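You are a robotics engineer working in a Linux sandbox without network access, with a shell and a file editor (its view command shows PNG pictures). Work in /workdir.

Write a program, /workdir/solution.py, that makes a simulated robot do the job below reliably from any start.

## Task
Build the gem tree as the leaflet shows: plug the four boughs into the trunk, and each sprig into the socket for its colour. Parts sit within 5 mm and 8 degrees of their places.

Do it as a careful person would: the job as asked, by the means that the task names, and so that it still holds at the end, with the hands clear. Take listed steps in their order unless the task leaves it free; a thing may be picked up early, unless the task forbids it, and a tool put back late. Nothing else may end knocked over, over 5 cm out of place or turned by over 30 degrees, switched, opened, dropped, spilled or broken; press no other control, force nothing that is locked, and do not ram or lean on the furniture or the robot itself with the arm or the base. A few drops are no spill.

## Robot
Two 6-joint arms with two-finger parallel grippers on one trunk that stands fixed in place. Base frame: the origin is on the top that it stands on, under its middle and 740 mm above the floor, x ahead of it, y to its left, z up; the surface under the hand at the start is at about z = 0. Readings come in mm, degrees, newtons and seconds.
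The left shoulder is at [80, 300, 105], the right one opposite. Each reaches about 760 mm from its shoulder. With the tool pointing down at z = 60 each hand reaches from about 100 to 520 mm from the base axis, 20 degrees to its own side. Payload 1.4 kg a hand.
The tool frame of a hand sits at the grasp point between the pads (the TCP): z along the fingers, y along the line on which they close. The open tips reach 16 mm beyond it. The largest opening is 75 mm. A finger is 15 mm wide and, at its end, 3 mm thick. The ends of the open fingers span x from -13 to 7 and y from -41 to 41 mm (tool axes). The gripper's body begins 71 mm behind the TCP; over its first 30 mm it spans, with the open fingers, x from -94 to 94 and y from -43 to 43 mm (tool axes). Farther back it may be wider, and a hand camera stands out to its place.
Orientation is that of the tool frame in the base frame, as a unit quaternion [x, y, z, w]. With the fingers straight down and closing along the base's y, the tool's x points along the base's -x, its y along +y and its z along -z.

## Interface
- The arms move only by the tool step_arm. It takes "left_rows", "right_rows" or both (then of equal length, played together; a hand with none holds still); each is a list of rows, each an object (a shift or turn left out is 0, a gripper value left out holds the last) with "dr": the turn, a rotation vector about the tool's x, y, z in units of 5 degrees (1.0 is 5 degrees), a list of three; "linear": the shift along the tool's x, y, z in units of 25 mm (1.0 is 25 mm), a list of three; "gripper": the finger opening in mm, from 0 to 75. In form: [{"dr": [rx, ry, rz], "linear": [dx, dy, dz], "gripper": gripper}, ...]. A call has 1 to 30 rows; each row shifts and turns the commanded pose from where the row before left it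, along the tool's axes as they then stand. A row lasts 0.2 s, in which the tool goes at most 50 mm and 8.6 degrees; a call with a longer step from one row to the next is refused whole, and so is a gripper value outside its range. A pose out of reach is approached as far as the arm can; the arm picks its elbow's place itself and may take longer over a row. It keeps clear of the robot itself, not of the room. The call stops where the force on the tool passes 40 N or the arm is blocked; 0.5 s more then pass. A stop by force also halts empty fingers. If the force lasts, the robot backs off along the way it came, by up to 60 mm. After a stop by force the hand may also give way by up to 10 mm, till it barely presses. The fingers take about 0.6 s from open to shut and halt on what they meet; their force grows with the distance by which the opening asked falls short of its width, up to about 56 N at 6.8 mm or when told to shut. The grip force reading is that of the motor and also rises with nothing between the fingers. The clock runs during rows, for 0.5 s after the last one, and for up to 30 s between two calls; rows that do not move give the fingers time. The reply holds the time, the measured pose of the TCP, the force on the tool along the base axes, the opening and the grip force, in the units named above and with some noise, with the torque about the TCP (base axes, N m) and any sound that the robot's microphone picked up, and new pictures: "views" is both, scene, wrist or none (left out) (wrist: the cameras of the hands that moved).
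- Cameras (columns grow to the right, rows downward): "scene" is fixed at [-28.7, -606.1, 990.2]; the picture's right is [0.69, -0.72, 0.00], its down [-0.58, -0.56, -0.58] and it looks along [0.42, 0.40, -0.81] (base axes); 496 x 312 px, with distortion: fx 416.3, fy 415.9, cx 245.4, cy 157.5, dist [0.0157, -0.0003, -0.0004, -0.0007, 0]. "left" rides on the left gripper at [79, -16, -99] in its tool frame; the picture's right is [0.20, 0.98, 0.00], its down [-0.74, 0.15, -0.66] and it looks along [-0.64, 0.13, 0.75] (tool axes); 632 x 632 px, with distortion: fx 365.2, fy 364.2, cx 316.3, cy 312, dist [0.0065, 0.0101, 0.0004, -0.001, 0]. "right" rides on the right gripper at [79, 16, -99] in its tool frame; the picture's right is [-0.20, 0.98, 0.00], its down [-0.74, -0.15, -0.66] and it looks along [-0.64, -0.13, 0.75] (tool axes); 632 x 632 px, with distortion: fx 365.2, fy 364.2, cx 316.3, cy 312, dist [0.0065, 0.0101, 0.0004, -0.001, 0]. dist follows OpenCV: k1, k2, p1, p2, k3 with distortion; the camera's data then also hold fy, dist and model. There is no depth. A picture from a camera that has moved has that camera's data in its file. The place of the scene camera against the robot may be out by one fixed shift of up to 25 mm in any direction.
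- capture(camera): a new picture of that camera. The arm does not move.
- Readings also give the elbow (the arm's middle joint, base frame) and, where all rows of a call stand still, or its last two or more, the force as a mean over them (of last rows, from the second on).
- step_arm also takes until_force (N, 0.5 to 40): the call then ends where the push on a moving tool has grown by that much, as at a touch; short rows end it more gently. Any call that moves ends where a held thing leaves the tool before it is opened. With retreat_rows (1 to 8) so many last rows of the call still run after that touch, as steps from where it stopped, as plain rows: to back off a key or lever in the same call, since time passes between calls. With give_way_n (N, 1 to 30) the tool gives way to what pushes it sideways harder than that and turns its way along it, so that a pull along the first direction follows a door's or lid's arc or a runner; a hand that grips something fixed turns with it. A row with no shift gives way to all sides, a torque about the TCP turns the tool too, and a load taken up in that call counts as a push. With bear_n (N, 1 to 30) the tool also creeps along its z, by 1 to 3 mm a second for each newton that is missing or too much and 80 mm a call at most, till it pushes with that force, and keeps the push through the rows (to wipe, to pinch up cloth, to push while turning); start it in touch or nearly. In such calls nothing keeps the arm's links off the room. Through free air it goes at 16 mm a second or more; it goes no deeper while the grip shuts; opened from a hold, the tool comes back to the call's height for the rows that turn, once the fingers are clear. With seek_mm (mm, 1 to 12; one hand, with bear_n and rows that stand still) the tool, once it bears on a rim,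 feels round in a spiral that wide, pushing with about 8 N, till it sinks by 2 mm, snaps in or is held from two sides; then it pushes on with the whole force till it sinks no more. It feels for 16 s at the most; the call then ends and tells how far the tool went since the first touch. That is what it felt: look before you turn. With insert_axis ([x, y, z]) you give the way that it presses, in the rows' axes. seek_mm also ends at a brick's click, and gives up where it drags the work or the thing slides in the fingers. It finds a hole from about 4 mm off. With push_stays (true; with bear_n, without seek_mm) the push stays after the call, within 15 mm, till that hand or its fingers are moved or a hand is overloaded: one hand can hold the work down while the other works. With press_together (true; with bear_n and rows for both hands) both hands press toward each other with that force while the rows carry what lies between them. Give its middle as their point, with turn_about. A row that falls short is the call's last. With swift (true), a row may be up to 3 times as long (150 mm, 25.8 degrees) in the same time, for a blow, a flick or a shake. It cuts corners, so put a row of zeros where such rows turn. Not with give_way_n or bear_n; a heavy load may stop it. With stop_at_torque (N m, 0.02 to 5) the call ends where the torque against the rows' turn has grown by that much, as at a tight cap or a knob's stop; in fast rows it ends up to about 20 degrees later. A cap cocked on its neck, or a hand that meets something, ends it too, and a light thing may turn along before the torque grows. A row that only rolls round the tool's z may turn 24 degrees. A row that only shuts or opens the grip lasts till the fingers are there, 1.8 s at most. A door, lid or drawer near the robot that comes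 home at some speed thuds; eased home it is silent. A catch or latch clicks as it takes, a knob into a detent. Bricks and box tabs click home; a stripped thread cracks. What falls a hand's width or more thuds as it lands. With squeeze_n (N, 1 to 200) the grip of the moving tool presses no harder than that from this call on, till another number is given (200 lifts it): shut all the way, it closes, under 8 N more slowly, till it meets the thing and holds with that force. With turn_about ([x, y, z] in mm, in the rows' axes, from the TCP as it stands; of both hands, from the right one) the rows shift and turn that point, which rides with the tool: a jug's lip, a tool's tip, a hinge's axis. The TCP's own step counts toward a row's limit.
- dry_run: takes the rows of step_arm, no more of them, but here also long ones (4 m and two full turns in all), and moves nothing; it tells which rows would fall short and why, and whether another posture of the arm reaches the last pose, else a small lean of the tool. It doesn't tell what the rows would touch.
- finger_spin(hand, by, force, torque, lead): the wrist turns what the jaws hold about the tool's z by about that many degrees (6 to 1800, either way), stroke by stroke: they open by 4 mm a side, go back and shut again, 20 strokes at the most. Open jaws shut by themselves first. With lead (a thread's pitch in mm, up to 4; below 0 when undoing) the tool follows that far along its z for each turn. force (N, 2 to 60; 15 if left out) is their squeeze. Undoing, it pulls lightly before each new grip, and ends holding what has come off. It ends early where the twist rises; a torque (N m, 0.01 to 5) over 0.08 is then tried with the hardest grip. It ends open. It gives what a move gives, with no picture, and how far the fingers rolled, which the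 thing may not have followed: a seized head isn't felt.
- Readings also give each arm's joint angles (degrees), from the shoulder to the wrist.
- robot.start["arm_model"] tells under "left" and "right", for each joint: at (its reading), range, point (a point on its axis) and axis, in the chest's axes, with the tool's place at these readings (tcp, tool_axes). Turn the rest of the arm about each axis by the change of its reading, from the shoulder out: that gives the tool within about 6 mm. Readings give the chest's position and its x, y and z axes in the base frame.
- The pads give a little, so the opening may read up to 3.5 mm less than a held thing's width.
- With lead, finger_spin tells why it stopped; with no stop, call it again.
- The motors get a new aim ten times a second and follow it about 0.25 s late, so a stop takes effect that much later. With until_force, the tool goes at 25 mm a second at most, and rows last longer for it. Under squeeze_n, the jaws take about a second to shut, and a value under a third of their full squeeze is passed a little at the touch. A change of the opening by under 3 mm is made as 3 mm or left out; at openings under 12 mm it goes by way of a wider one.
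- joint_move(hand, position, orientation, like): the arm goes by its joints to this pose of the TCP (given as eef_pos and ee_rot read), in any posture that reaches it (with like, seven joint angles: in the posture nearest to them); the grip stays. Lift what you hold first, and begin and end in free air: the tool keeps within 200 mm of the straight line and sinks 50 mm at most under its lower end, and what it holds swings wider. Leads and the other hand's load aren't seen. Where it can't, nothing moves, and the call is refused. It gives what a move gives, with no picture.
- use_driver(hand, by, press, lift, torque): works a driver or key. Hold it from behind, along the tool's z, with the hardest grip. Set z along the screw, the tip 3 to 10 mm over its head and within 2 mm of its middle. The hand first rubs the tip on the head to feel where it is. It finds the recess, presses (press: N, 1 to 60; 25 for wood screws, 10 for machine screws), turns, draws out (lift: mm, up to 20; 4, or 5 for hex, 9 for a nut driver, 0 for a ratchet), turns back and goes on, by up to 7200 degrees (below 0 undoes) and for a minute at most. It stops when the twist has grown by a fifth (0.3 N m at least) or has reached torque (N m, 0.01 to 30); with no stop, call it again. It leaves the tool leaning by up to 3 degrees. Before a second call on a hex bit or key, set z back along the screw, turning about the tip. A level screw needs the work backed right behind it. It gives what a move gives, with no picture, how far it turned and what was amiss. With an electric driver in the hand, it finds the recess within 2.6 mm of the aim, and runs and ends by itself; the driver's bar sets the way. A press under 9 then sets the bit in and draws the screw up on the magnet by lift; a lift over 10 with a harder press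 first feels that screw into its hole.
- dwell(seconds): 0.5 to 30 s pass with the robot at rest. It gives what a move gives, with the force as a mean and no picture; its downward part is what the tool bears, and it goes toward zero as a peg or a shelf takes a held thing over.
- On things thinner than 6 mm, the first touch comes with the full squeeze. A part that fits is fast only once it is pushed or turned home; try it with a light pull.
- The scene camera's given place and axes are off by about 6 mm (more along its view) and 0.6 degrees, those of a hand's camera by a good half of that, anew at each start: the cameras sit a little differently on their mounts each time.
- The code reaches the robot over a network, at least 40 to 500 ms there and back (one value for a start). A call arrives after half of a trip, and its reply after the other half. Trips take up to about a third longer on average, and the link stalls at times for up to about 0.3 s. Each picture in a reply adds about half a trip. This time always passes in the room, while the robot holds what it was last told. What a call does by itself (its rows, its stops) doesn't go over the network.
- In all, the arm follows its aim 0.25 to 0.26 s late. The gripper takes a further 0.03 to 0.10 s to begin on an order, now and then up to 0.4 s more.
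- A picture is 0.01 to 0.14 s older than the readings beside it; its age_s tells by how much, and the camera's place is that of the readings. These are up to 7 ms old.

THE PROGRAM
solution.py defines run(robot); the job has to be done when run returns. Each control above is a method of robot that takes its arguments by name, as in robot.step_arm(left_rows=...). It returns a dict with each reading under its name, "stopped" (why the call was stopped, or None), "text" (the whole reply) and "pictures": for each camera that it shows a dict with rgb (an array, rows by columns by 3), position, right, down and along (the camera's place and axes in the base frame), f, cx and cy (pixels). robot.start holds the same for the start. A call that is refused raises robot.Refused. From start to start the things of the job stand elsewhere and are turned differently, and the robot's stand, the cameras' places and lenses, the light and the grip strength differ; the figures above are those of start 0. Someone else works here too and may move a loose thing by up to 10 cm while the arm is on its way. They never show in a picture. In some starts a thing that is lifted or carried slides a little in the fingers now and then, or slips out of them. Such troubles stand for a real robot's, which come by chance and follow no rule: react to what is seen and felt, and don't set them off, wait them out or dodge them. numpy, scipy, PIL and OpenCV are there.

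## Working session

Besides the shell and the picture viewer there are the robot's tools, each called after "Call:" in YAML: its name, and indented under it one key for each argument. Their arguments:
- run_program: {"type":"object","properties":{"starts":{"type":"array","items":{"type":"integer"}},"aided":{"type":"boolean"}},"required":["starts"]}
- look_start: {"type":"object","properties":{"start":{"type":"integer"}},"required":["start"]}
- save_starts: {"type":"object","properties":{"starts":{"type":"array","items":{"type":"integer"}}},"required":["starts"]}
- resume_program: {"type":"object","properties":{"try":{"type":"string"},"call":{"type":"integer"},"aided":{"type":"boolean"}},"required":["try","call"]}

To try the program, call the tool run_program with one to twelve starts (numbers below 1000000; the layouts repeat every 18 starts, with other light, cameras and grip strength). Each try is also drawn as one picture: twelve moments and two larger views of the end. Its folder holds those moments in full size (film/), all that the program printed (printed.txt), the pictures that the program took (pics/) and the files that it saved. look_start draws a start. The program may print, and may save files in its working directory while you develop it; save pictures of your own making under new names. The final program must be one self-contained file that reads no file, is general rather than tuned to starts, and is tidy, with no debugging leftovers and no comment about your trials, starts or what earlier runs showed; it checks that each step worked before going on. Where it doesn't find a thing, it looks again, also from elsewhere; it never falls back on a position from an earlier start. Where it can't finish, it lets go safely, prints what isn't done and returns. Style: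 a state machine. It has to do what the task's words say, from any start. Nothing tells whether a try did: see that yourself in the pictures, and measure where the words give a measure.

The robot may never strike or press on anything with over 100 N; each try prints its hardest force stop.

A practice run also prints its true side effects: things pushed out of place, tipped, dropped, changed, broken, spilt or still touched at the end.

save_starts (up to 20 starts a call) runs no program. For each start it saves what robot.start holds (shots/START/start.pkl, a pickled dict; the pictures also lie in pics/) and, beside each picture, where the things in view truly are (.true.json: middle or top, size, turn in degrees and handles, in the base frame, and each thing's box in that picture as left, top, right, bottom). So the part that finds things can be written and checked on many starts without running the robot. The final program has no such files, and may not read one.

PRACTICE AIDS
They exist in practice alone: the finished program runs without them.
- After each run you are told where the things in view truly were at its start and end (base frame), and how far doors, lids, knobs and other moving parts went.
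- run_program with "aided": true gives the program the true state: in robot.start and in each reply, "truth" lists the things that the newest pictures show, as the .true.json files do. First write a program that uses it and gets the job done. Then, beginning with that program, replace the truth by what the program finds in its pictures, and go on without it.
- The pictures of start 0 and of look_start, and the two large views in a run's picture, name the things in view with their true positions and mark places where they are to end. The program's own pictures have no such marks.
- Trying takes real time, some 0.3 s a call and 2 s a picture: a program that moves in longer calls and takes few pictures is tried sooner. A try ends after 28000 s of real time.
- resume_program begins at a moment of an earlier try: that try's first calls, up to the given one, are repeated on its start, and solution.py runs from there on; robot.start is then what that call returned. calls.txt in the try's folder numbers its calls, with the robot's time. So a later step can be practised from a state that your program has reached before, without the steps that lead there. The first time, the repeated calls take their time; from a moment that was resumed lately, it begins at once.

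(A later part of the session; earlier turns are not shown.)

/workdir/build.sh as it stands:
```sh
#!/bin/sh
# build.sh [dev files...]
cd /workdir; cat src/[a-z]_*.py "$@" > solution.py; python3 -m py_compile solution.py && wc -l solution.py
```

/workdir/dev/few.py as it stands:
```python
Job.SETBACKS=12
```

```bash
cd /workdir && cat src/d_world.py
```

```text
# ---------------------------------------------------------------- what is known, and how surely

class Belief:
    """The state and covariance of one Kalman filter that all frames share."""

    def __init__(self):
        self.state, self.cov = np.zeros(0), np.zeros((0, 0))

    def add(self, sigmas):
        slot = slice(len(self.state), len(self.state) + len(sigmas))
        self.state, self.cov = np.pad(self.state, (0, len(sigmas))), np.pad(self.cov, (0, len(sigmas)))
        self.reset(slot, sigmas)
        return slot

    def reset(self, slot, sigmas):
        self.state[slot] = self.cov[slot] = self.cov[:, slot] = 0
        self.cov[slot, slot] = np.diag(np.square(sigmas))

    def save(self):
        return self.state.copy(), self.cov.copy()

    def restore(self, saved):
        self.state, self.cov = saved[0].copy(), saved[1].copy()

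    def measure(self, slopes, miss, sigma):
        """Takes in that a quantity, with these slopes over the state, is truly larger by a miss."""
        spread = self.cov @ slopes
        gain = spread / (slopes @ spread + sigma ** 2)
        self.state, self.cov = self.state + gain * miss, self.cov - np.outer(gain, spread)

    def informed(self, cov, information):
        """The covariance after a measurement."""
        cov = np.linalg.solve(np.eye(len(cov)) + cov @ information, cov)
        return (cov + cov.T) / 2


class Frame:
    """An uncertain pose that rides on a parent frame."""

    def __init__(self, belief, parent=None, anchor=np.eye(4), sigmas=np.zeros(6)):
        self.belief, self.parent, self.anchor = belief, parent, anchor
        self.slot = belief.add(sigmas)

    def base(self):
        return self.parent.pose() @ self.anchor if self.parent else self.anchor

    def pose(self):
        return self.base() @ to_pose(self.belief.state[self.slot])

    def own_moves(self):
        base = self.base()
        return twists(base[:3, :3], carry(base, [self.belief.state[self.slot][:3]])[0])

    def moves(self):
        """The frame's twist for a change of each number of the state."""
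        moves = self.parent.moves() if self.parent else np.zeros((6, len(self.belief.state)))
        moves[:, self.slot] = self.own_moves()
        return moves

    def put(self, parent, anchor, sigmas):
        """Forgets the pose and starts anew."""
        self.parent, self.anchor = parent, anchor
        self.belief.reset(self.slot, sigmas)

    def attach(self, parent):
        """Lets the frame ride on another parent from where it is now."""
        belief, pose, relative = self.belief, self.pose(), self.moves() - parent.moves()
        self.parent, self.anchor = parent, inv(parent.pose()) @ pose
        belief.state[self.slot] = 0
        change = np.eye(len(belief.state))
        change[self.slot] = inv(self.own_moves()) @ relative
        belief.cov = change @ belief.cov @ change.T

    def loosen(self, sigmas, about=None):
        """Allows for a shift and a turn in the axes of a pose, by default its own."""
        about = self.pose() if about is None else about
        spread = inv(self.own_moves()) @ twists(about[:3, :3], about[:3, 3]) * sigmas
        self.belief.cov[self.slot, self.slot] += spread @ spread.T

    def point_moves(self, point, other):
        """How a point of this frame moves against another frame for a change of each number of the state."""
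        return (inv(twists(np.eye(3), carry(self.pose(), [point])[0])) @ (self.moves() - other.moves()))[:3]

    def rides_on(self, other):
        return self is other or (self.parent is not None and self.parent.rides_on(other))


class Thing(Frame):
    """A frame with a shape.  While its place is unknown it has no parent."""

    def __init__(self, belief, name, shape, kind=None):
        super().__init__(belief)
        self.name, self.shape, self.kind, self.sort = name, shape, kind, kind
        self.beads, self.plugged = beads(shape), False

    def middle(self):
        """About where its weight acts, in its own frame."""
        return np.average(self.beads[:, :3], 0, self.beads[:, 3] ** 2)

    def known(self):
        return self.parent is not None and (not isinstance(self.parent, Thing) or self.parent.known())

    def drawn(self):
        return self.pose(), list(enumerate(self.shape))[self.plugged:]


class Hand(Thing):
    """The tool frame.  Each joint is truly off its reading by an offset, a give under gravity,
    a play that depends on the way it last turned, and a rest that drifts as the arm moves."""

    ERROR_GUESS = np.concatenate([np.zeros(6), [0, 0.05, 0.05, 0.3, 1, 0], [-0.15] + [-0.03] * 5, np.zeros(6)])
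    DRIFT = np.array([0.07, 0.06, 0.07, 0.1, 0.1, 0.1])
    ERROR_SIGMAS = np.concatenate([[1, 1.2, 1.2, 2, 2, 2], [0, 0.08, 0.08, 0.4, 0.7, 0], [0.1] * 6, DRIFT])

    def __init__(self, belief, name, stand):
        super().__init__(belief, name, [])
        self.errors = belief.add(self.ERROR_SIGMAS)
        self.foot = Frame(belief, stand, shift(60, -300 * SIDE[name]), [1, 1, 1, 0.1, 0.1, 0])
        self.camera = Frame(belief, self, CAMERA[name], [2.5, 2.5, 2.5, 0.5, 0.5, 0.5])
        self.eye, self.reading = Eye(), None

    def known(self):
        return True

    def read(self, reading):
        """Takes joint angles, the ways that the joints last turned, and the opening."""
        if self.reading is not None:
            belief, drift = self.belief, slice(self.errors.stop - 6, self.errors.stop)
            kept = np.exp(-norm(reading.joints - self.reading.joints) / 25)
            belief.state[drift] *= kept
            belief.cov[drift] *= kept
            belief.cov[:, drift] *= kept
            belief.cov[drift, drift] += np.diag(self.DRIFT ** 2) * (1 - kept ** 2)
        self.reading, self.shape = reading, hand_shape(reading.opening)
        self.effects = self.error_effects(reading.joints, reading.ways)

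    def error_effects(self, joints, ways):
        torques = gravity_torques(self.name, joint_frames(self.name, joints))
        return np.hstack([np.eye(6), np.diag(torques), np.diag(ways), np.eye(6)])

    def joint_errors(self, effects):
        return effects @ (self.ERROR_GUESS + self.belief.state[self.errors])

    def joints(self):
        return self.reading.joints + self.joint_errors(self.effects)

    def limits(self):
        return np.array([JOINT_LOW, JOINT_HIGH]) + self.joint_errors(self.effects)

    def joint_room(self, joints):
        """Degrees left to the nearest joint limit."""
        low, high = self.limits()
        return np.nan_to_num(np.minimum(joints - low, high - joints).min(-1), nan=-99)

    def joints_for(self, poses):
        return solve_joints(self.name, inv(self.stand()) @ poses)

    def stand(self):
        """Takes poses from the arm's ideal kinematics to the base frame."""
        return self.foot.pose() @ inv(self.foot.anchor)

    def pose(self):
        return self.stand() @ tool_pose(self.name, self.joints())

    def moves(self):
        moves = self.foot.moves()
        moves[:, self.errors] = joint_twists(self.name, self.stand() @ joint_frames(self.name, self.joints())) @ self.effects
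        return moves


class Agreement(dict):
    """For each thing, how much of its outline is due in a picture and how much of that is there."""

    def due(self, things):
        return sum(self[thing][0] for thing in things if thing in self)

    def share(self, things):
        return sum(self[thing][1] for thing in things if thing in self) / (self.due(things) + 1)


class Matcher:
    """Fits the belief to one picture."""

    def __init__(self, view, things):
        self.view, self.hand, self.belief = view, view.hand, view.hand.belief
        self.things = [thing for thing in things if thing.known()] + [view.hand]

    def draw(self):
        self.hand.read(self.view.reading)
        self.camera = self.hand.camera.pose()
        self.sketch = Sketch(self.view, self.camera, [thing.drawn() for thing in self.things])
        return self.sketch

    def chosen(self, things):
        """Which outline points belong to these things."""
        return np.isin(self.sketch.owner, [k for k, thing in enumerate(self.things) if thing in things])

    def family(self, head):
        return [thing for thing in self.things if thing is head or (thing.rides_on(head) and head is not self.hand)]

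    def relative_moves(self, thing):
        return thing.moves() - self.hand.camera.moves()

    def fit(self, things):
        """Updates the belief from the outlines of these things; tells how unlikely the change was."""
        belief, (start, cov) = self.belief, self.belief.save()
        self.draw()
        rough_cov = cov
        for thing in things:
            rough_cov = self.seek(thing, [other for other in self.family(thing) if other in things], rough_cov)
        for reach in (7, 4, 3):
            information, pull = self.edge_pull(things, reach)
            pull += information @ (belief.state - start)
            belief.cov = belief.informed(cov, information)
            belief.state = start + belief.cov @ pull
            self.draw()
        change = belief.state - start
        return np.sqrt(max(change @ (pull - information @ change), 0))

    def seek(self, thing, family, cov):
        """Where a thing's place in the picture is unsure, tries many poses on blurred maps and takes the best."""
        sketch, view = self.sketch, self.view
        mine = np.flatnonzero(self.chosen(family))
        if len(mine) < 25:
            return cov
        mine = RNG.permutation(mine)[:300]
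        pose = thing.pose()
        to_world = twists(pose[:3, :3], pose[:3, 3])
        moves = inv(to_world) @ self.relative_moves(thing)
        prior = moves @ cov @ moves.T + 1e-4 * np.eye(6)
        shifts = sketch.pixel_moves(self.camera)[mine] @ to_world
        gram = np.einsum("nij,nik->jk", shifts, shifts) / len(mine)
        spread = np.sqrt(np.trace(gram @ prior))
        if spread < 2 or (spread > 25 and len(mine) < 60):
            return cov
        to_camera = inv(self.camera) @ pose
        points, normals = carry(inv(to_camera), sketch.points[mine]), sketch.normals[mine]
        material, scale = sketch.material[mine], sketch.scale[mine]
        sigmas = sketch.sigmas[sketch.piece[mine]] * scale
        tries = RNG.multivariate_normal(np.zeros(6), prior * 1.5, int(np.clip(150 * spread, 600, 4000)))
        for blur in [b for b in (8, 8, 8, 4, 4, 2, 2) if b < spread]:
            pixels = view.project(carry(to_camera @ to_pose(tries), points))
            inset = np.where(material <= COPPER, np.minimum(blur, 3 * scale), blur)
            contrast = (view.material(material, pixels - inset[:, None] * normals, blur)
                        - view.material(material, pixels + 1.5 * blur * normals, blur)) * view.inside(pixels)
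            weights = np.where(material <= COPPER, 1.5, 1) / (1 + (sigmas / blur) ** 2 / 4)
            merit = contrast @ weights * min(0.5, 100 / weights.sum()) - 0.5 * np.sum(tries @ inv(prior) * tries, 1)
            best = tries[np.argsort(-merit)[:30]]
            jitter = RNG.multivariate_normal(np.zeros(6), inv(3 * inv(prior) + gram / (0.5 * blur) ** 2), 570)
            tries = np.vstack([best, np.tile(best, (19, 1)) + jitter])
        self.belief.state += cov @ moves.T @ inv(prior) @ best[0]
        self.draw()
        return self.belief.informed(cov, moves.T @ gram @ moves)

    def edge_pull(self, things, reach):
        """The information in the edges found near the outlines, and their pull on the state."""
        sketch, size = self.sketch, len(self.belief.state)
        offsets, found = sketch.find_edges(reach)
        found &= self.chosen(things)
        slopes = np.einsum("ni,nij->nj", sketch.normals, sketch.pixel_moves(self.camera))
        truth = sketch.sigmas[sketch.piece] * sketch.scale
        sigmas = np.sqrt(truth ** 2 + 0.5 ** 2 + (0.4 * (reach - 3)) ** 2)
        weights = 1 / (sigmas ** 2 + (offsets / 1.5) ** 2)
        rows = np.column_stack([slopes, offsets, sketch.normals, np.ones(len(offsets))])
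        sums = np.zeros((len(self.things), 7, 7))
        for number in np.unique(sketch.piece[found]):
            mine = found & (sketch.piece == number)
            gram = rows[mine].T @ (weights[mine, None] * rows[mine])
            shared = gram[7:, 7:] + np.eye(3) / (np.array([0.15, 0.15, 0.3]) ** 2 + truth[mine].mean() ** 2 / 2)
            sums[sketch.owners[number]] += gram[:7, :7] - gram[:7, 7:] @ np.linalg.solve(shared, gram[7:, :7])
        information, pull = np.zeros((size, size)), np.zeros(size)
        for thing, gram in zip(self.things, sums):
            if gram.any():
                moves = self.relative_moves(thing)
                information += moves.T @ gram[:6, :6] @ moves
                pull += moves.T @ gram[:6, 6]
        return information, pull

    def agreement(self):
        sketch = self.sketch
        offsets, found = sketch.find_edges(4)
        truth = sketch.sigmas[sketch.piece]
        hits = found & (abs(offsets) < 1.3 + 1.5 * truth * sketch.scale)
        due, seen = (np.bincount(sketch.owner, w, len(self.things)) for w in (sketch.weights, sketch.weights * hits))
        return Agreement(zip(self.things, np.column_stack([due, seen])))


class World:
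    """All things of the job, and the ways to find them and to follow them."""

    GEM_COUNTS = (4, 2, 4, 2, 1)
    IN_HOLE = {"long": [0.3, 0.3, 0.2, 1, 0.7, 1.5], "short": [0.3, 0.3, 0.2, 1, 0.7, 1.5], "sprig": [0.3, 0.3, 0.2, 1, 1, 0]}

    def __init__(self):
        belief = self.belief = Belief()
        self.table = Frame(belief)
        stand = Frame(belief, anchor=shift(z=-2) @ turn(Y, -0.7), sigmas=[0, 0, 4, 0.8, 0.8, 0])
        self.hands = {name: Hand(belief, name, stand) for name in SIDE}
        self.trunk = Thing(belief, "trunk", trunk_shape())
        self.bough_board = Thing(belief, "board of boughs", board_shape(0))
        self.sprig_board = Thing(belief, "board of sprigs", board_shape(1))
        self.bases = [self.trunk, self.bough_board, self.sprig_board]
        self.boughs, self.sprigs = [], []
        for hole, kind, heading in zip(BOUGH_HOLES, ["long", "short"] * 2, [-90, 90] * 2):
            self.boughs.append(Thing(belief, f"{kind} bough", bough_shape(kind), kind))
            self.plug(self.boughs[-1], self.bough_board, shift(*hole, BOARD_TOP[0]) @ turn(Z, heading))
        for hole in SPRIG_HOLES:
            self.sprigs.append(Thing(belief, "sprig", sprig_shape(ANY_GEM), "sprig"))
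            self.plug(self.sprigs[-1], self.sprig_board, shift(*(SPRIG_PITCH * hole), BOARD_TOP[1]))
        self.things = self.bases + self.boughs + self.sprigs
        self.clutter = None
        self.colour_votes = np.zeros((len(self.sprigs), len(GEMS)))

    def plug(self, part, holder, seat):
        part.put(holder, seat @ turn(Y, BOUGH_SAG.get(part.kind, 0.0)), self.IN_HOLE[part.kind])
        part.plugged = True

    def family(self, head):
        return [thing for thing in self.things if thing.rides_on(head)]

    def observe(self, view, doubts=None):
        """Fits all things to a picture.  A thing that disagrees with it is given the leeway named in doubts
        and fitted again; if that doesn't help it is left out.  Tells the agreement, and what was left out."""
        belief, matcher = self.belief, Matcher(view, self.things)
        doubts = {**{base: ([40, 40, 0, 0, 0, 8], None) for base in self.bases}, **(doubts or {})}
        matcher.draw()
        sizes = {thing: matcher.chosen(matcher.family(thing)).sum() for thing in matcher.things}
        things = sorted(matcher.things, key=lambda thing: (thing is not view.hand, -sizes[thing]))
        prior, missing = belief.save(), []
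        surprise, agreement = matcher.fit(things), matcher.agreement()
        for thing in [thing for thing in things if thing in doubts]:
            family = [other for other in matcher.family(thing) if other in things]
            share = agreement.share(family)
            if agreement.due(family) < 25 or (share > (0.6 if thing in self.bases else 0.85) and surprise < 5):
                continue
            fitted = belief.save()
            belief.restore(prior)
            thing.loosen(*doubts[thing])
            loosened = belief.save()
            new_surprise, new = matcher.fit(things), matcher.agreement()
            gain = new.share(family) - share + 0.02 * max(surprise - max(new_surprise, 3), 0)
            if new.share(family) > 0.55 and new.due(family) > 0.5 * agreement.due(family) and gain > 0.12:
                prior, surprise, agreement = loosened, new_surprise, new
            elif share < 0.35:
                missing.append(thing)
                things = [other for other in things if other not in family]
                belief.restore(prior)
                surprise, agreement = matcher.fit(things), matcher.agreement()
            else:
                belief.restore(fitted)
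        agreement.sketch, agreement.missing = matcher.draw(), missing
        agreement.gems = self.gems_seen(matcher)
        view.camera = matcher.camera
        return agreement

    def learn_colours(self, gems):
        """Shares out the colours of the kit among the sprigs by all that was seen of them."""
        self.colour_votes += [gems.get(sprig, np.zeros(6))[1:] for sprig in self.sprigs]
        shares = self.colour_votes / (self.colour_votes.sum(1, keepdims=True) + 50)
        kit = np.repeat(list(GEMS), self.GEM_COUNTS)
        for sprig, k in zip(self.sprigs, linear_sum_assignment(-shares[:, kit - GREEN])[1]):
            sprig.sort, sprig.name, sprig.shape[-1].material = kit[k], f"{GEMS[kit[k]]} sprig", kit[k]

    def gems_seen(self, matcher):
        """For each sprig, the pixels due to its ball and how many of them show each colour."""
        sketch = matcher.sketch
        owners = np.where(sketch.materials >= GREEN, sketch.owners + 1, 0)[sketch.ids].ravel()
        layers = [None] + [matcher.view.maps[gem].ravel() for gem in GEMS]
        counts = np.array([np.bincount(owners, layer, len(matcher.things) + 1)[1:] for layer in layers]).T
        return {thing: count for thing, count in zip(matcher.things, counts) if thing.kind == "sprig"}

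    def probes(self, thing):
        """Points of a thing and of the table round it, with the materials that they should show."""
        points, materials = [], []
        for member in self.family(thing):
            local = inv(thing.pose()) @ member.pose()
            for part in member.shape[member.plugged:]:
                middle = part.points.mean(0)
                spots = [middle]
                if part.ground:
                    rim = part.points[RNG.integers(len(part.points), size=60)]
                    top = np.ones(30) * part.points[:, Z].max()
                    spots = np.column_stack([rim[:30, :2] * RNG.uniform(0.4, 0.9, (30, 1)), top])
                    points += list((rim[30:] * [1, 1, 0]) * (1 + 30 / norm(rim[30:, :2], axis=1, keepdims=True)))
                    materials += [TABLE] * 30
                points += list(carry(local, spots))
                materials += [part.material] * len(spots)
        chosen = RNG.permutation(len(points))
        chosen = np.concatenate([chosen[np.array(materials)[chosen] == m][:20] for m in set(materials)])
        return np.array(points)[chosen], np.array(materials)[chosen]

    def likely_poses(self, thing, views, poses, blur):
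        """Tries the poses against the pictures' colours, and gives the best few that differ."""
        thing.parent = None
        sights = []
        for view in views:
            sketch = Matcher(view, self.things).draw()
            free = (sketch.grounds | (sketch.owners < 0))[sketch.ids].astype(np.uint8)
            free = cv2.erode(free, np.ones((9, 9)))
            maps = np.array([np.sqrt(cv2.GaussianBlur(m * free, (0, 0), blur)) for m in view.maps])
            sights.append((view, inv(view.hand.camera.pose()), free, maps))
        points, materials = self.probes(thing)
        groups = np.array([(materials == m) / np.sum(materials == m) for m in set(materials)]).T

        def merit(poses):
            total, count = np.zeros((2, len(poses), len(points)))
            for view, to_camera, free, maps in sights:
                near = view.inside(view.project((to_camera @ poses)[:, :3, 3]), -200)
                pixels = view.project(carry(to_camera @ poses[near], points))
                cells = np.clip(pixels, 0, view.size - 1).astype(int)
                valid = view.inside(pixels) * free[cells[..., 1], cells[..., 0]]
                total[near] += valid * maps[materials, cells[..., 1], cells[..., 0]]
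                count[near] += valid
            return np.log((total + 0.03) / (count + 0.3) @ groups + 0.02).sum(1)

        for step in (10, 5, 3):
            poses = np.repeat(poses[np.argsort(-merit(poses))[:150]], 10, 0)
            x, y, heading = RNG.normal(0, step, (3, len(poses)))
            poses = shift(*(poses[:, :2, 3].T + [x, y])) @ turn(Z, 0.7 * heading) @ shift(*-poses[:, :2, 3].T) @ poses
        poses, best = poses[np.argsort(-merit(poses))], []
        while len(poses) and len(best) < 4:
            best.append(poses[0])
            poses = poses[norm(carry(poses, points) - carry(poses[0], points), axis=2).mean(1) > 25]
        return best

    def find(self, thing, views, poses, sigmas, blur):
        """Looks for a thing near these poses in these pictures; tells whether its outline was found."""
        before, best, best_merit = self.belief.save(), None, 0
        for pose in self.likely_poses(thing, views, poses, blur):
            self.belief.restore(before)
            thing.put(self.table, pose, sigmas)
            family, matchers = self.family(thing), [Matcher(view, self.things) for view in views]
            matchers.sort(key=lambda matcher: -matcher.draw().weights[matcher.chosen(family)].sum())
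            counts = np.zeros(2)
            for matcher in matchers[:3]:
                matcher.fit([matcher.hand] + family)
                counts += sum(matcher.agreement()[member] for member in family)
            merit = counts[1] - 0.55 * counts[0] - 10
            if merit > best_merit:
                best, best_merit = (pose, self.belief.save()), merit
        self.belief.restore(best[1] if best else before)
        thing.parent, thing.anchor = (self.table, best[0]) if best else (None, np.eye(4))
        return thing.known()

    def find_base(self, base, views):
        spots = grid(range(0, 720, 25), range(-850, 600, 25), range(0, 360, 20))
        for other in self.bases:
            if other.known() and other is not base:
                spots = spots[norm(spots[:, :2] - other.pose()[:2, 3], axis=1) > 120]
        x, y, heading = spots.T
        return self.find(base, views, shift(x, y) @ turn(Z, heading), [15, 15, 0, 0, 0, 7], 5)
```

```bash
cd /workdir && echo "Job.SETBACKS=20" > dev/few.py && ./build.sh dev/log.py dev/few.py
```

```text
1835 solution.py
```

Call:
run_program:
  starts: [20,21,22,25,26,30]

```text
start 20: the program ran to its end; ended at 363 s after 127 calls; force stops 0; side effects: gem short0 is still touched; picture: runs/014_start20/film.png
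truly, at the start (base frame, mm): copper trunk on its stone middle [389.0, -39.0, 100.0], turned -117.0 degrees; long copper bough middle [337.0, -249.0, 36.0], turned -94.0 degrees; long copper bough middle [501.0, -260.0, 36.0], turned -94.0 degrees; short copper bough middle [419.0, -257.0, 37.0], turned 86.0 degrees; short copper bough middle [582.0, -268.0, 37.0], turned 86.0 degrees; yellow citrine sprig middle [348.0, 206.0, 36.0], turned -96.0 degrees; purple amethyst sprig middle [227.0, 218.0, 36.0], turned -96.0 degrees; green aventurine sprig middle [409.0, 200.0, 36.0], turned -96.0 degrees; green aventurine sprig middle [281.0, 152.0, 36.0], turned -96.0 degrees; purple amethyst sprig middle [475.0, 253.0, 36.0], turned -96.0 degrees; green aventurine sprig middle [293.0, 272.0, 36.0], turned -96.0 degrees; green aventurine sprig middle [342.0, 146.0, 36.0], turned -96.0 degrees; red garnet sprig middle [469.0, 194.0, 36.0], turned -96.0 degrees; orange carnelian sprig middle [220.0, 159.0, 36.0], turned -96.0 degrees; orange carnelian sprig middle [415.0, 259.0, 36.0], turned -96.0 degrees; red garnet sprig middle [287.0, 212.0, 36.0], turned -96.0 degrees
truly, at the end (base frame, mm): copper trunk on its stone middle [389.0, -39.0, 100.0], turned -117.0 degrees; long copper bough middle [422.0, 30.0, 110.0], turned 63.0 degrees; long copper bough middle [356.0, -100.0, 110.0], turned -117.0 degrees; short copper bough middle [379.0, -129.0, 256.0], turned -27.0 degrees; short copper bough middle [582.0, -268.0, 37.0], turned 86.0 degrees; yellow citrine sprig middle [348.0, 206.0, 36.0], turned -96.0 degrees; purple amethyst sprig middle [227.0, 218.0, 36.0], turned -96.0 degrees; green aventurine sprig middle [409.0, 200.0, 36.0], turned -96.0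 degrees; green aventurine sprig middle [281.0, 152.0, 36.0], turned -96.0 degrees; purple amethyst sprig middle [475.0, 253.0, 36.0], turned -96.0 degrees; green aventurine sprig middle [293.0, 272.0, 36.0], turned -96.0 degrees; green aventurine sprig middle [342.0, 146.0, 36.0], turned -96.0 degrees; red garnet sprig middle [469.0, 194.0, 36.0], turned -96.0 degrees; orange carnelian sprig middle [220.0, 159.0, 36.0], turned -96.0 degrees; orange carnelian sprig middle [415.0, 259.0, 36.0], turned -96.0 degrees; red garnet sprig middle [287.0, 212.0, 36.0], turned -96.0 degrees
bring: no free way for the left arm
bring: no free way for the left arm
bring: no free way for the left arm
bring: no free way for the left arm
bring: no free way for the left arm
bring: no free way for the left arm
hover: the short bough can't be plugged in as it is held
bring: no free way for the left arm
bring: no free way for the left arm
bring: no free way for the left arm
Not done: short bough, short bough, green sprig, green sprig, green sprig, green sprig, purple sprig, purple sprig, orange sprig, orange sprig, orange sprig, orange sprig, red sprig, red sprig, yellow sprig

start 21: the program ran to its end; ended at 135 s after 47 calls; force stops 0; side effects: gem long1 is still touched; picture: runs/014_start21/film.png
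truly, at the start (base frame, mm): copper trunk on its stone middle [384.0, -27.0, 100.0], turned -103.0 degrees; long copper bough middle [203.0, -271.0, 36.0], turned -89.0 degrees; long copper bough middle [367.0, -269.0, 36.0], turned -89.0 degrees; short copper bough middle [285.0, -272.0, 37.0], turned 91.0 degrees; short copper bough middle [449.0, -270.0, 37.0], turned 91.0 degrees; yellow citrine sprig middle [278.0, 215.0, 36.0], turned -92.0 degrees; purple amethyst sprig middle [156.0, 220.0, 36.0], turned -92.0 degrees; green aventurine sprig middle [339.0, 212.0, 36.0], turned -92.0 degrees; green aventurine sprig middle [215.0, 157.0, 36.0], turned -92.0 degrees; purple amethyst sprig middle [402.0, 270.0, 36.0], turned -92.0 degrees; green aventurine sprig middle [219.0, 277.0, 36.0], turned -92.0 degrees; green aventurine sprig middle [276.0, 155.0, 36.0], turned -92.0 degrees; red garnet sprig middle [400.0, 210.0, 36.0], turned -92.0 degrees; orange carnelian sprig middle [154.0, 160.0, 36.0], turned -92.0 degrees; orange carnelian sprig middle [341.0, 272.0, 36.0], turned -92.0 degrees; red garnet sprig middle [217.0, 217.0, 36.0], turned -92.0 degrees
truly, at the end (base frame, mm): copper trunk on its stone middle [384.0, -27.0, 100.0], turned -103.0 degrees; long copper bough middle [203.0, -271.0, 36.0], turned -89.0 degrees; long copper bough middle [324.0, -46.0, 249.0], turned 75.0 degrees; short copper bough middle [285.0, -272.0, 37.0], turned 91.0 degrees; short copper bough middle [449.0, -270.0, 37.0], turned 91.0 degrees; yellow citrine sprig middle [278.0, 215.0, 36.0], turned -92.0 degrees; purple amethyst sprig middle [156.0, 220.0, 36.0], turned -92.0 degrees; green aventurine sprig middle [339.0, 212.0, 36.0], turned -92.0 degrees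; green aventurine sprig middle [215.0, 157.0, 36.0], turned -92.0 degrees; purple amethyst sprig middle [402.0, 270.0, 36.0], turned -92.0 degrees; green aventurine sprig middle [219.0, 277.0, 36.0], turned -92.0 degrees; green aventurine sprig middle [276.0, 155.0, 36.0], turned -92.0 degrees; red garnet sprig middle [400.0, 210.0, 36.0], turned -92.0 degrees; orange carnelian sprig middle [154.0, 160.0, 36.0], turned -92.0 degrees; orange carnelian sprig middle [341.0, 272.0, 36.0], turned -92.0 degrees; red garnet sprig middle [217.0, 217.0, 36.0], turned -92.0 degrees
hover: the long bough can't be plugged in as it is held
bring: the long bough can't be plugged in as it is held
bring: the long bough can't be plugged in as it is held
bring: the long bough can't be plugged in as it is held
bring: the long bough can't be plugged in as it is held
bring: the long bough can't be plugged in as it is held
bring: the long bough can't be plugged in as it is held
bring: the long bough can't be plugged in as it is held
bring: the long bough can't be plugged in as it is held
bring: the long bough can't be plugged in as it is held
Not done: long bough, long bough, short bough, short bough, green sprig, green sprig, green sprig, green sprig, purple sprig, purple sprig, orange sprig, orange sprig, orange sprig, orange sprig, red sprig, red sprig, yellow sprig

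start 22: the program ran to its end; ended at 145 s after 61 calls; force stops 0; side effects: gem long1 is still touched; picture: runs/014_start22/film.png
truly, at the start (base frame, mm): copper trunk on its stone middle [399.0, -33.0, 100.0], turned -106.0 degrees; long copper bough middle [181.0, -266.0, 36.0], turned -97.0 degrees; long copper bough middle [344.0, -287.0, 36.0], turned -97.0 degrees; short copper bough middle [262.0, -278.0, 37.0], turned 83.0 degrees; short copper bough middle [425.0, -299.0, 37.0], turned 83.0 degrees; yellow citrine sprig middle [328.0, 223.0, 36.0], turned -93.0 degrees; purple amethyst sprig middle [207.0, 228.0, 36.0], turned -93.0 degrees; green aventurine sprig middle [389.0, 220.0, 36.0], turned -93.0 degrees; green aventurine sprig middle [265.0, 166.0, 36.0], turned -93.0 degrees; purple amethyst sprig middle [453.0, 278.0, 36.0], turned -93.0 degrees; green aventurine sprig middle [270.0, 286.0, 36.0], turned -93.0 degrees; green aventurine sprig middle [326.0, 163.0, 36.0], turned -93.0 degrees; red garnet sprig middle [450.0, 218.0, 36.0], turned -93.0 degrees; orange carnelian sprig middle [392.0, 280.0, 36.0], turned -93.0 degrees; red garnet sprig middle [268.0, 226.0, 36.0], turned -93.0 degrees; orange carnelian sprig middle [331.0, 283.0, 36.0], turned -93.0 degrees
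truly, at the end (base frame, mm): copper trunk on its stone middle [399.0, -33.0, 100.0], turned -106.0 degrees; long copper bough middle [181.0, -266.0, 36.0], turned -97.0 degrees; long copper bough middle [341.0, -11.0, 247.0], turned 73.0 degrees; short copper bough middle [262.0, -278.0, 37.0], turned 83.0 degrees; short copper bough middle [425.0, -299.0, 37.0], turned 83.0 degrees; yellow citrine sprig middle [328.0, 223.0, 36.0], turned -93.0 degrees; purple amethyst sprig middle [207.0, 228.0, 36.0], turned -93.0 degrees; green aventurine sprig middle [389.0, 220.0, 36.0], turned -93.0 degrees; green aventurine sprig middle [265.0, 166.0, 36.0], turned -93.0 degrees; purple amethyst sprig middle [453.0, 278.0, 36.0], turned -93.0 degrees; green aventurine sprig middle [270.0, 286.0, 36.0], turned -93.0 degrees; green aventurine sprig middle [326.0, 163.0, 36.0], turned -93.0 degrees; red garnet sprig middle [450.0, 218.0, 36.0], turned -93.0 degrees; orange carnelian sprig middle [204.0, 168.0, 36.0], turned -93.0 degrees; orange carnelian sprig middle [392.0, 280.0, 36.0], turned -93.0 degrees; red garnet sprig middle [268.0, 226.0, 36.0], turned -93.0 degrees
hover: the long bough can't be plugged in as it is held
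bring: a move of the left arm was refused: row 1 steps farther than a row can; nothing moved
bring: a move of the left arm was refused: row 1 steps farther than a row can; nothing moved
bring: a move of the left arm was refused: row 1 steps farther than a row can; nothing moved
bring: a move of the left arm was refused: row 1 steps farther than a row can; nothing moved
bring: a move of the left arm was refused: row 1 steps farther than a row can; nothing moved
bring: a move of the left arm was refused: row 1 steps farther than a row can; nothing moved
bring: a move of the left arm was refused: row 1 steps farther than a row can; nothing moved
bring: a move of the left arm was refused: row 1 steps farther than a row can; nothing moved
bring: a move of the left arm was refused: row 1 steps farther than a row can; nothing moved
Not done: long bough, long bough, short bough, short bough, green sprig, green sprig, green sprig, green sprig, purple sprig, purple sprig, orange sprig, orange sprig, orange sprig, orange sprig, red sprig, red sprig, yellow sprig

start 25: the program ran to its end; ended at 1150 s after 507 calls; force stops 0; side effects: none; picture: runs/014_start25/film.png
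truly, at the start (base frame, mm): copper trunk on its stone middle [331.0, -38.0, 100.0], turned -108.0 degrees; long copper bough middle [260.0, -319.0, 36.0], turned -79.0 degrees; long copper bough middle [421.0, -287.0, 36.0], turned -79.0 degrees; short copper bough middle [341.0, -305.0, 37.0], turned 101.0 degrees; short copper bough middle [502.0, -273.0, 37.0], turned 101.0 degrees; yellow citrine sprig middle [361.0, 197.0, 36.0], turned -90.0 degrees; purple amethyst sprig middle [239.0, 198.0, 36.0], turned -90.0 degrees; green aventurine sprig middle [422.0, 196.0, 36.0], turned -90.0 degrees; green aventurine sprig middle [300.0, 137.0, 36.0], turned -90.0 degrees; purple amethyst sprig middle [484.0, 256.0, 36.0], turned -90.0 degrees; green aventurine sprig middle [301.0, 257.0, 36.0], turned -90.0 degrees; green aventurine sprig middle [361.0, 137.0, 36.0], turned -90.0 degrees; red garnet sprig middle [483.0, 196.0, 36.0], turned -90.0 degrees; orange carnelian sprig middle [423.0, 256.0, 36.0], turned -90.0 degrees; red garnet sprig middle [300.0, 197.0, 36.0], turned -90.0 degrees; orange carnelian sprig middle [362.0, 257.0, 36.0], turned -90.0 degrees
truly, at the end (base frame, mm): copper trunk on its stone middle [331.0, -38.0, 100.0], turned -108.0 degrees; long copper bough middle [352.0, 35.0, 110.0], turned 72.0 degrees; long copper bough middle [307.0, -105.0, 110.0], turned -108.0 degrees; short copper bough middle [391.0, -55.0, 153.0], turned -18.0 degrees; short copper bough middle [268.0, -15.0, 153.0], turned 162.0 degrees; yellow citrine sprig middle [330.0, -35.0, 215.0], turned -118.0 degrees; purple amethyst sprig middle [368.0, 84.0, 146.0], turned -129.0 degrees; green aventurine sprig middle [384.0, 30.0, 157.0], turned -88.0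 degrees; green aventurine sprig middle [275.0, -100.0, 157.0], turned -80.0 degrees; purple amethyst sprig middle [292.0, -154.0, 146.0], turned -96.0 degrees; green aventurine sprig middle [336.0, -120.0, 157.0], turned -79.0 degrees; green aventurine sprig middle [324.0, 50.0, 157.0], turned -98.0 degrees; red garnet sprig middle [227.0, -2.0, 191.0], turned -77.0 degrees; orange carnelian sprig middle [279.0, 14.0, 202.0], turned -137.0 degrees; orange carnelian sprig middle [261.0, -45.0, 202.0], turned -147.0 degrees; red garnet sprig middle [432.0, -68.0, 191.0], turned -138.0 degrees
The gem tree is built.

start 26: the program did not end by itself; ended at 43 s after 18 calls; force stops 0; side effects: none; picture: runs/014_start26/film.png
truly, at the start (base frame, mm): copper trunk on its stone middle [346.0, -29.0, 100.0], turned -59.0 degrees; long copper bough middle [170.0, -256.0, 36.0], turned -88.0 degrees; long copper bough middle [334.0, -250.0, 36.0], turned -88.0 degrees; short copper bough middle [252.0, -255.0, 37.0], turned 92.0 degrees; short copper bough middle [416.0, -249.0, 37.0], turned 92.0 degrees; yellow citrine sprig middle [328.0, 209.0, 36.0], turned -104.0 degrees; purple amethyst sprig middle [210.0, 239.0, 36.0], turned -104.0 degrees; green aventurine sprig middle [387.0, 194.0, 36.0], turned -104.0 degrees; green aventurine sprig middle [254.0, 166.0, 36.0], turned -104.0 degrees; purple amethyst sprig middle [461.0, 237.0, 36.0], turned -104.0 degrees; green aventurine sprig middle [313.0, 151.0, 36.0], turned -104.0 degrees; red garnet sprig middle [446.0, 178.0, 36.0], turned -104.0 degrees; orange carnelian sprig middle [195.0, 181.0, 36.0], turned -104.0 degrees; orange carnelian sprig middle [402.0, 252.0, 36.0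], turned -104.0 degrees; red garnet sprig middle [269.0, 224.0, 36.0], turned -104.0 degrees; orange carnelian sprig middle [343.0, 267.0, 36.0], turned -104.0 degrees
truly, at the end (base frame, mm): copper trunk on its stone middle [346.0, -29.0, 100.0], turned -59.0 degrees; long copper bough middle [170.0, -256.0, 36.0], turned -88.0 degrees; long copper bough middle [334.0, -250.0, 36.0], turned -88.0 degrees; short copper bough middle [252.0, -255.0, 37.0], turned 92.0 degrees; short copper bough middle [416.0, -249.0, 37.0], turned 92.0 degrees; yellow citrine sprig middle [328.0, 209.0, 36.0], turned -104.0 degrees; purple amethyst sprig middle [210.0, 239.0, 36.0], turned -104.0 degrees; green aventurine sprig middle [387.0, 194.0, 36.0], turned -104.0 degrees; green aventurine sprig middle [254.0, 166.0, 36.0], turned -104.0 degrees; purple amethyst sprig middle [461.0, 237.0, 36.0], turned -104.0 degrees; green aventurine sprig middle [284.0, 282.0, 36.0], turned -104.0 degrees; green aventurine sprig middle [313.0, 151.0, 36.0], turned -104.0 degrees; red garnet sprig middle [446.0, 178.0, 36.0], turned -104.0 degrees; orange carnelian sprig middle [195.0, 181.0, 36.0], turned -104.0 degrees; orange carnelian sprig middle [402.0, 252.0, 36.0], turned -104.0 degrees; red garnet sprig middle [269.0, 224.0, 36.0], turned -104.0 degrees

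start 30: the program ran to its end; ended at 1145 s after 553 calls; force stops 0; side effects: gem red0 is still touched; picture: runs/014_start30/film.png
truly, at the start (base frame, mm): copper trunk on its stone middle [401.0, 10.0, 100.0], turned -91.0 degrees; long copper bough middle [247.0, -283.0, 36.0], turned -93.0 degrees; long copper bough middle [410.0, -290.0, 36.0], turned -93.0 degrees; short copper bough middle [328.0, -289.0, 37.0], turned 87.0 degrees; short copper bough middle [492.0, -296.0, 37.0], turned 87.0 degrees; yellow citrine sprig middle [291.0, 259.0, 36.0], turned -87.0 degrees; purple amethyst sprig middle [169.0, 252.0, 36.0], turned -87.0 degrees; green aventurine sprig middle [352.0, 263.0, 36.0], turned -87.0 degrees; green aventurine sprig middle [234.0, 196.0, 36.0], turned -87.0 degrees; purple amethyst sprig middle [409.0, 327.0, 36.0], turned -87.0 degrees; green aventurine sprig middle [227.0, 316.0, 36.0], turned -87.0 degrees; green aventurine sprig middle [295.0, 200.0, 36.0], turned -87.0 degrees; red garnet sprig middle [413.0, 267.0, 36.0], turned -87.0 degrees; orange carnelian sprig middle [173.0, 192.0, 36.0], turned -87.0 degrees; orange carnelian sprig middle [348.0, 323.0, 36.0], turned -87.0 degrees; red garnet sprig middle [230.0, 256.0, 36.0], turned -87.0 degrees
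truly, at the end (base frame, mm): copper trunk on its stone middle [401.0, 10.0, 100.0], turned -91.0 degrees; long copper bough middle [399.0, -60.0, 110.0], turned -91.0 degrees; long copper bough middle [400.0, 86.0, 110.0], turned 89.0 degrees; short copper bough middle [464.0, 12.0, 153.0], turned -1.0 degrees; short copper bough middle [335.0, 14.0, 153.0], turned 179.0 degrees; yellow citrine sprig middle [291.0, 260.0, 36.0], turned -86.0 degrees; purple amethyst sprig middle [401.0, 138.0, 146.0], turned -129.0 degrees; green aventurine sprig middle [366.0, -65.0, 157.0], turned -72.0 degrees; green aventurine sprig middle [430.0, -66.0, 157.0], turned -171.0 degrees; purple amethyst sprig middle [398.0, -112.0, 146.0], turned -78.0 degrees; green aventurine sprig middle [369.0, 92.0, 157.0], turned -82.0 degrees; green aventurine sprig middle [432.0, 91.0, 157.0], turned -80.0 degrees; red garnet sprig middle [462.0, 64.0, 283.0], turned -157.0 degrees; orange carnelian sprig middle [336.0, -18.0, 202.0], turned -124.0 degrees; orange carnelian sprig middle [463.0, 43.0, 202.0], turned -133.0 degrees; red garnet sprig middle [230.0, 256.0, 36.0], turned -86.0 degrees
enter: the orange sprig stands on the rim
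grasp: the fingers aren't at the orange sprig
push_home: the orange sprig didn't go home
hover: the red sprig can't be plugged in as it is held
bring: the red sprig can't be plugged in as it is held
bring: the red sprig can't be plugged in as it is held
bring: the red sprig can't be plugged in as it is held
bring: the red sprig can't be plugged in as it is held
bring: the red sprig can't be plugged in as it is held
bring: the red sprig can't be plugged in as it is held
bring: the red sprig can't be plugged in as it is held
bring: the red sprig can't be plugged in as it is held
bring: the red sprig can't be plugged in as it is held
Not done: red sprig, red sprig, yellow sprig
```

```bash
cd /workdir && python3 dev/sum.py 14 | cut -c1-330; tail -20 runs/014_start26/printed.txt
```

```text
014_start20
 <survey> <study_trunk>
74 r long [ 51.7 -32.4  38.1] 36° open10.1 h14r:0.27 a a p17r[1. 0.6 -20.5] REL[-0. -0.2 -19.7]
146 r long [101.   -0.6  29.2] 18° open9.7 h23r:0.36 a p25r[0.7 -0.1 -19.6] REL[-0.7 0.1 -19.8]
196 r short [35.9 30.8 39.1] 48° open9.4 !!no free way for the left arm!! !!no free way for the left arm!! !!no free way for the left arm!! !!no free way for the left arm!! !!no free way for the left arm!! !!no free way for the left arm!! !!the short bough can't be plugged in as it is held!! !!no free way for the left arm!! !!no
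014_start21
 <survey> <study_trunk>
75 r long [97.8  0.4 28.8] 30° open9.5 [13 MOVED long bough 7] !!the long bough can't be plugged in as it is held!! !!the long bough can't be plugged in as it is held!! !!the long bough can't be plugged in as it is held!! !!the long bough can't be plugged in as it is held!! !!the long bough can't be plugged in as it is held!! !!
014_start22
 <survey> <study_trunk>
73 r long [97.7 -1.1 28. ] 54° open9.6 !!the long bough can't be plugged in as it is held!! !!a move of the left arm was refused: row 1 steps farther than a row can!! !!a move of the left arm was refused: row 1 steps farther than a row can!! !!a move of the left arm was refused: row 1 steps farther than a row can!! !!a move of t
014_start25
 <survey> <study_trunk>
80 r long [ 53.6 -32.3  39.3] 18° open9.8 h14r:0.26 a p16r[-0. -0. -20.2] REL[-1.2 0.2 -20. ]
148 r long [ 53.8 -33.6  38.7] 18° open9.8 h22r:0.25 a a p25r[-0.4 -0.6 -19.4] REL[-0.5 -0. -19.7]
214 r short [ 36.1 -31.   39.7] 30° open9.4 h32r:0.30 h33l:0.16 a a a a p38r[0. 0.1 -19.8] p39l[-0. 0.1 -19.7] REL[-0.3 -0.2 -19.9]
295 r short [38.7 32.6 39.9] 24° open10.1 h45r:0.25 a p47r[0.2 0.4 -19.4] REL[-0.1 0. -19.7]
302 l green  36° open40.6 h53l:0.65 a p55l[0.5 0.6 -15.5] REL[-0.2 0.1 -16. ]
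418 l green  36° open40.6 h61l:0.64 a p63l[0.1 -1. -15.4] REL[0.1 0.1 -15.9]
479 l green  30° open40.6 h69l:0.64 a e71l[-0.2 -0.3 -2.6] stir [-0.2 -0.3 -1.8] -> [ 2.1 5.7 -8.4] p72l[0.5 1. -15.3] REL[0.1 -0.2 -15.9]
542 l green  30° open40.6 h78l:0.64 a p80l[0.7 0.2 -15.1] REL[0.1 0.1 -15.9]
599 l purple  42° open40.2 h86l:0.66 a p88l[-0.5 0.2 -16.4] REL[-0.1 -0.1 -16. ]
661 l purple  42° open41.3 h94l:0.68 a a e97l[0.1 -0.7 -2.3] stir [ 0.2 -0.6 -1.5] -> [ 1.4 4.5 -6.5] p98l[1.2 -0.3 -16.2] REL[-0.1 0.1 -16. ]
728 l orange  36° open41.0 h104l:0.65 a p106l[0.2 0.2 -15.6] REL[0. -0. -16.]
788 l orange  42° open40.6 h112l:0.66 a a p115l[-0. 0.5 -15.8] REL[0.3 -0. -15.9]
857 l orange  30° open40.6 h121l:0.62 a a p124l[0.2 -0. -15.8] REL[0.1 0.2 -16. ]
916 l orange  30° open40.6 h130l:0.67 a p132l[0.7 -0.2 -14.8] REL[0.1 0.2 -15.9]
972 l red  48° open40.6 h138l:0.84 a p140l[-0.2 -0.2 -16.2] REL[0. 0. -16.]
1028 l red  36° open41.0 h146l:0.67 a e148l[1.6 0.1 -2.5] stir [ 1.6 0.1 -1.7] -> [ 2.7 -0.5 -4. ] p149l[1.9 -0.7 -15.6] REL[-0. 0.1 -16. ]
1089 l yellow  36° open40.6 h155l:0.66 a p157l[0.2 0.9 -15.4] REL[-0.1 0. -16. ] <finish>
014_start26
 <survey>
014_start30
 <survey> <study_trunk>
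84 r long [97.7  0.4 28.6] 36° open9.6 h14r:0.47 a a p17r[1.3 -0.9 -19.9] REL[0. -0.2 -19.6]
157 r long [ 54.8 -33.   38.7] 18° open9.6 h23r:0.33 a a p26r[-0.2 -0.1 -19.6] REL[-0.6 -0. -19.9]
217 r short [ 36.  -31.   39.5] 36° open9.3 h32r:0.39 a p34r[-0. 0.3 -19.7] REL[-0.2 0.2 -19.9]
273 r short [38.7 32.6 39.9] 24° open9.9 h40r:0.26 a p42r[0.5 0.6 -19.8] REL[-0.5 0.1 -19.7]
71 l green  36° open40.6 h48l:0.71 a a p51l[1.1 1. -14.9] REL[0.1 -0.2 -15.9]
396 l green  36° open40.6 h57l:0.68 a p59l[0. -0.3 -15.7] REL[-0. 0.1 -15.9]
454 l green  30° open40.6 h65l:0.70 a p67l[0.3 -0.5 -14.9] REL[0.1 0.2 -15.9]
512 l green  24° open40.6 h73l:0.64 a p75l[0. 0.2 -15.9] REL[-0.1 0.2 -16. ]
562 l purple  42° open40.6 h81l:0.70 a p83l[0.3 0.4 -16.7] REL[-0.1 0. -16. ]
617 l purple  24° open41.3 h89l:0.68 a a p92l[0.6 1.3 -16.1] REL[0. -0.1 -15.9]
684 l orange  42° open40.0 h98l:0.69 a a e101l[2.6 -2.3 -0.6] stir [ 2.5 -2.3 0.2] -> [ 4.5 -3.5 -0.6] !!the orange sprig stands on the rim!! h102l:0.69 h103r:0.22 a a p106l[0.1 -0.5 -16.3] p107r[0.1 -0.6 -16.3] REL[-0.1 -0.2 -15.9]
790 l orange  42° !!the fingers aren't at the orange sprig!!
814 l orange  42° open40.3 h115l:0.70 h116r:0.22 a a a a p121l[0.8 -0.3 -15.7] p122r[0.5 -0. -15.6] REL[0.1 -0. -15.9]
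890 l orange  30° open40.6 h128l:0.68 a a e131l[-1.8 0.9 0.8] stir [-1.7 0.9 1.6] -> [ 1.9 -2.3 -0.9] p132l[0.9 -1.2 -14.4] p133l[0.8 -1.1 -14.9] REL[0.1 0.1 -16. ]
978 l orange  30° open40.3 h139l:0.67 a e141l[-2.4 0.7 0.2] stir [-2.4 0.6 1. ] -> [ 4.1 -6.5 -3.4] p142l[6.4 -6.3 -16. ] p143l[6.6 -6.8 -16.1] !!the orange sprig didn't go home!! h144l:1.74 h145r:0.22 a a p148l[-0. -0.2 -16.1] p149r[-0.1 -0.1 -16. ] REL[-0.1 0.1 -15.9]
1079 l red  48° open40.6 !!the red sprig can't be plugged in as it is held!! !!the red sprig can't be plugged in as it is held!! !!the red sprig can't be plugged in as it is held!! !!the red sprig can't be plugged in as it is held!! !!the red sprig can't be plugged in as it is held!! !!the red sprig can't be plugged in as it is 
```

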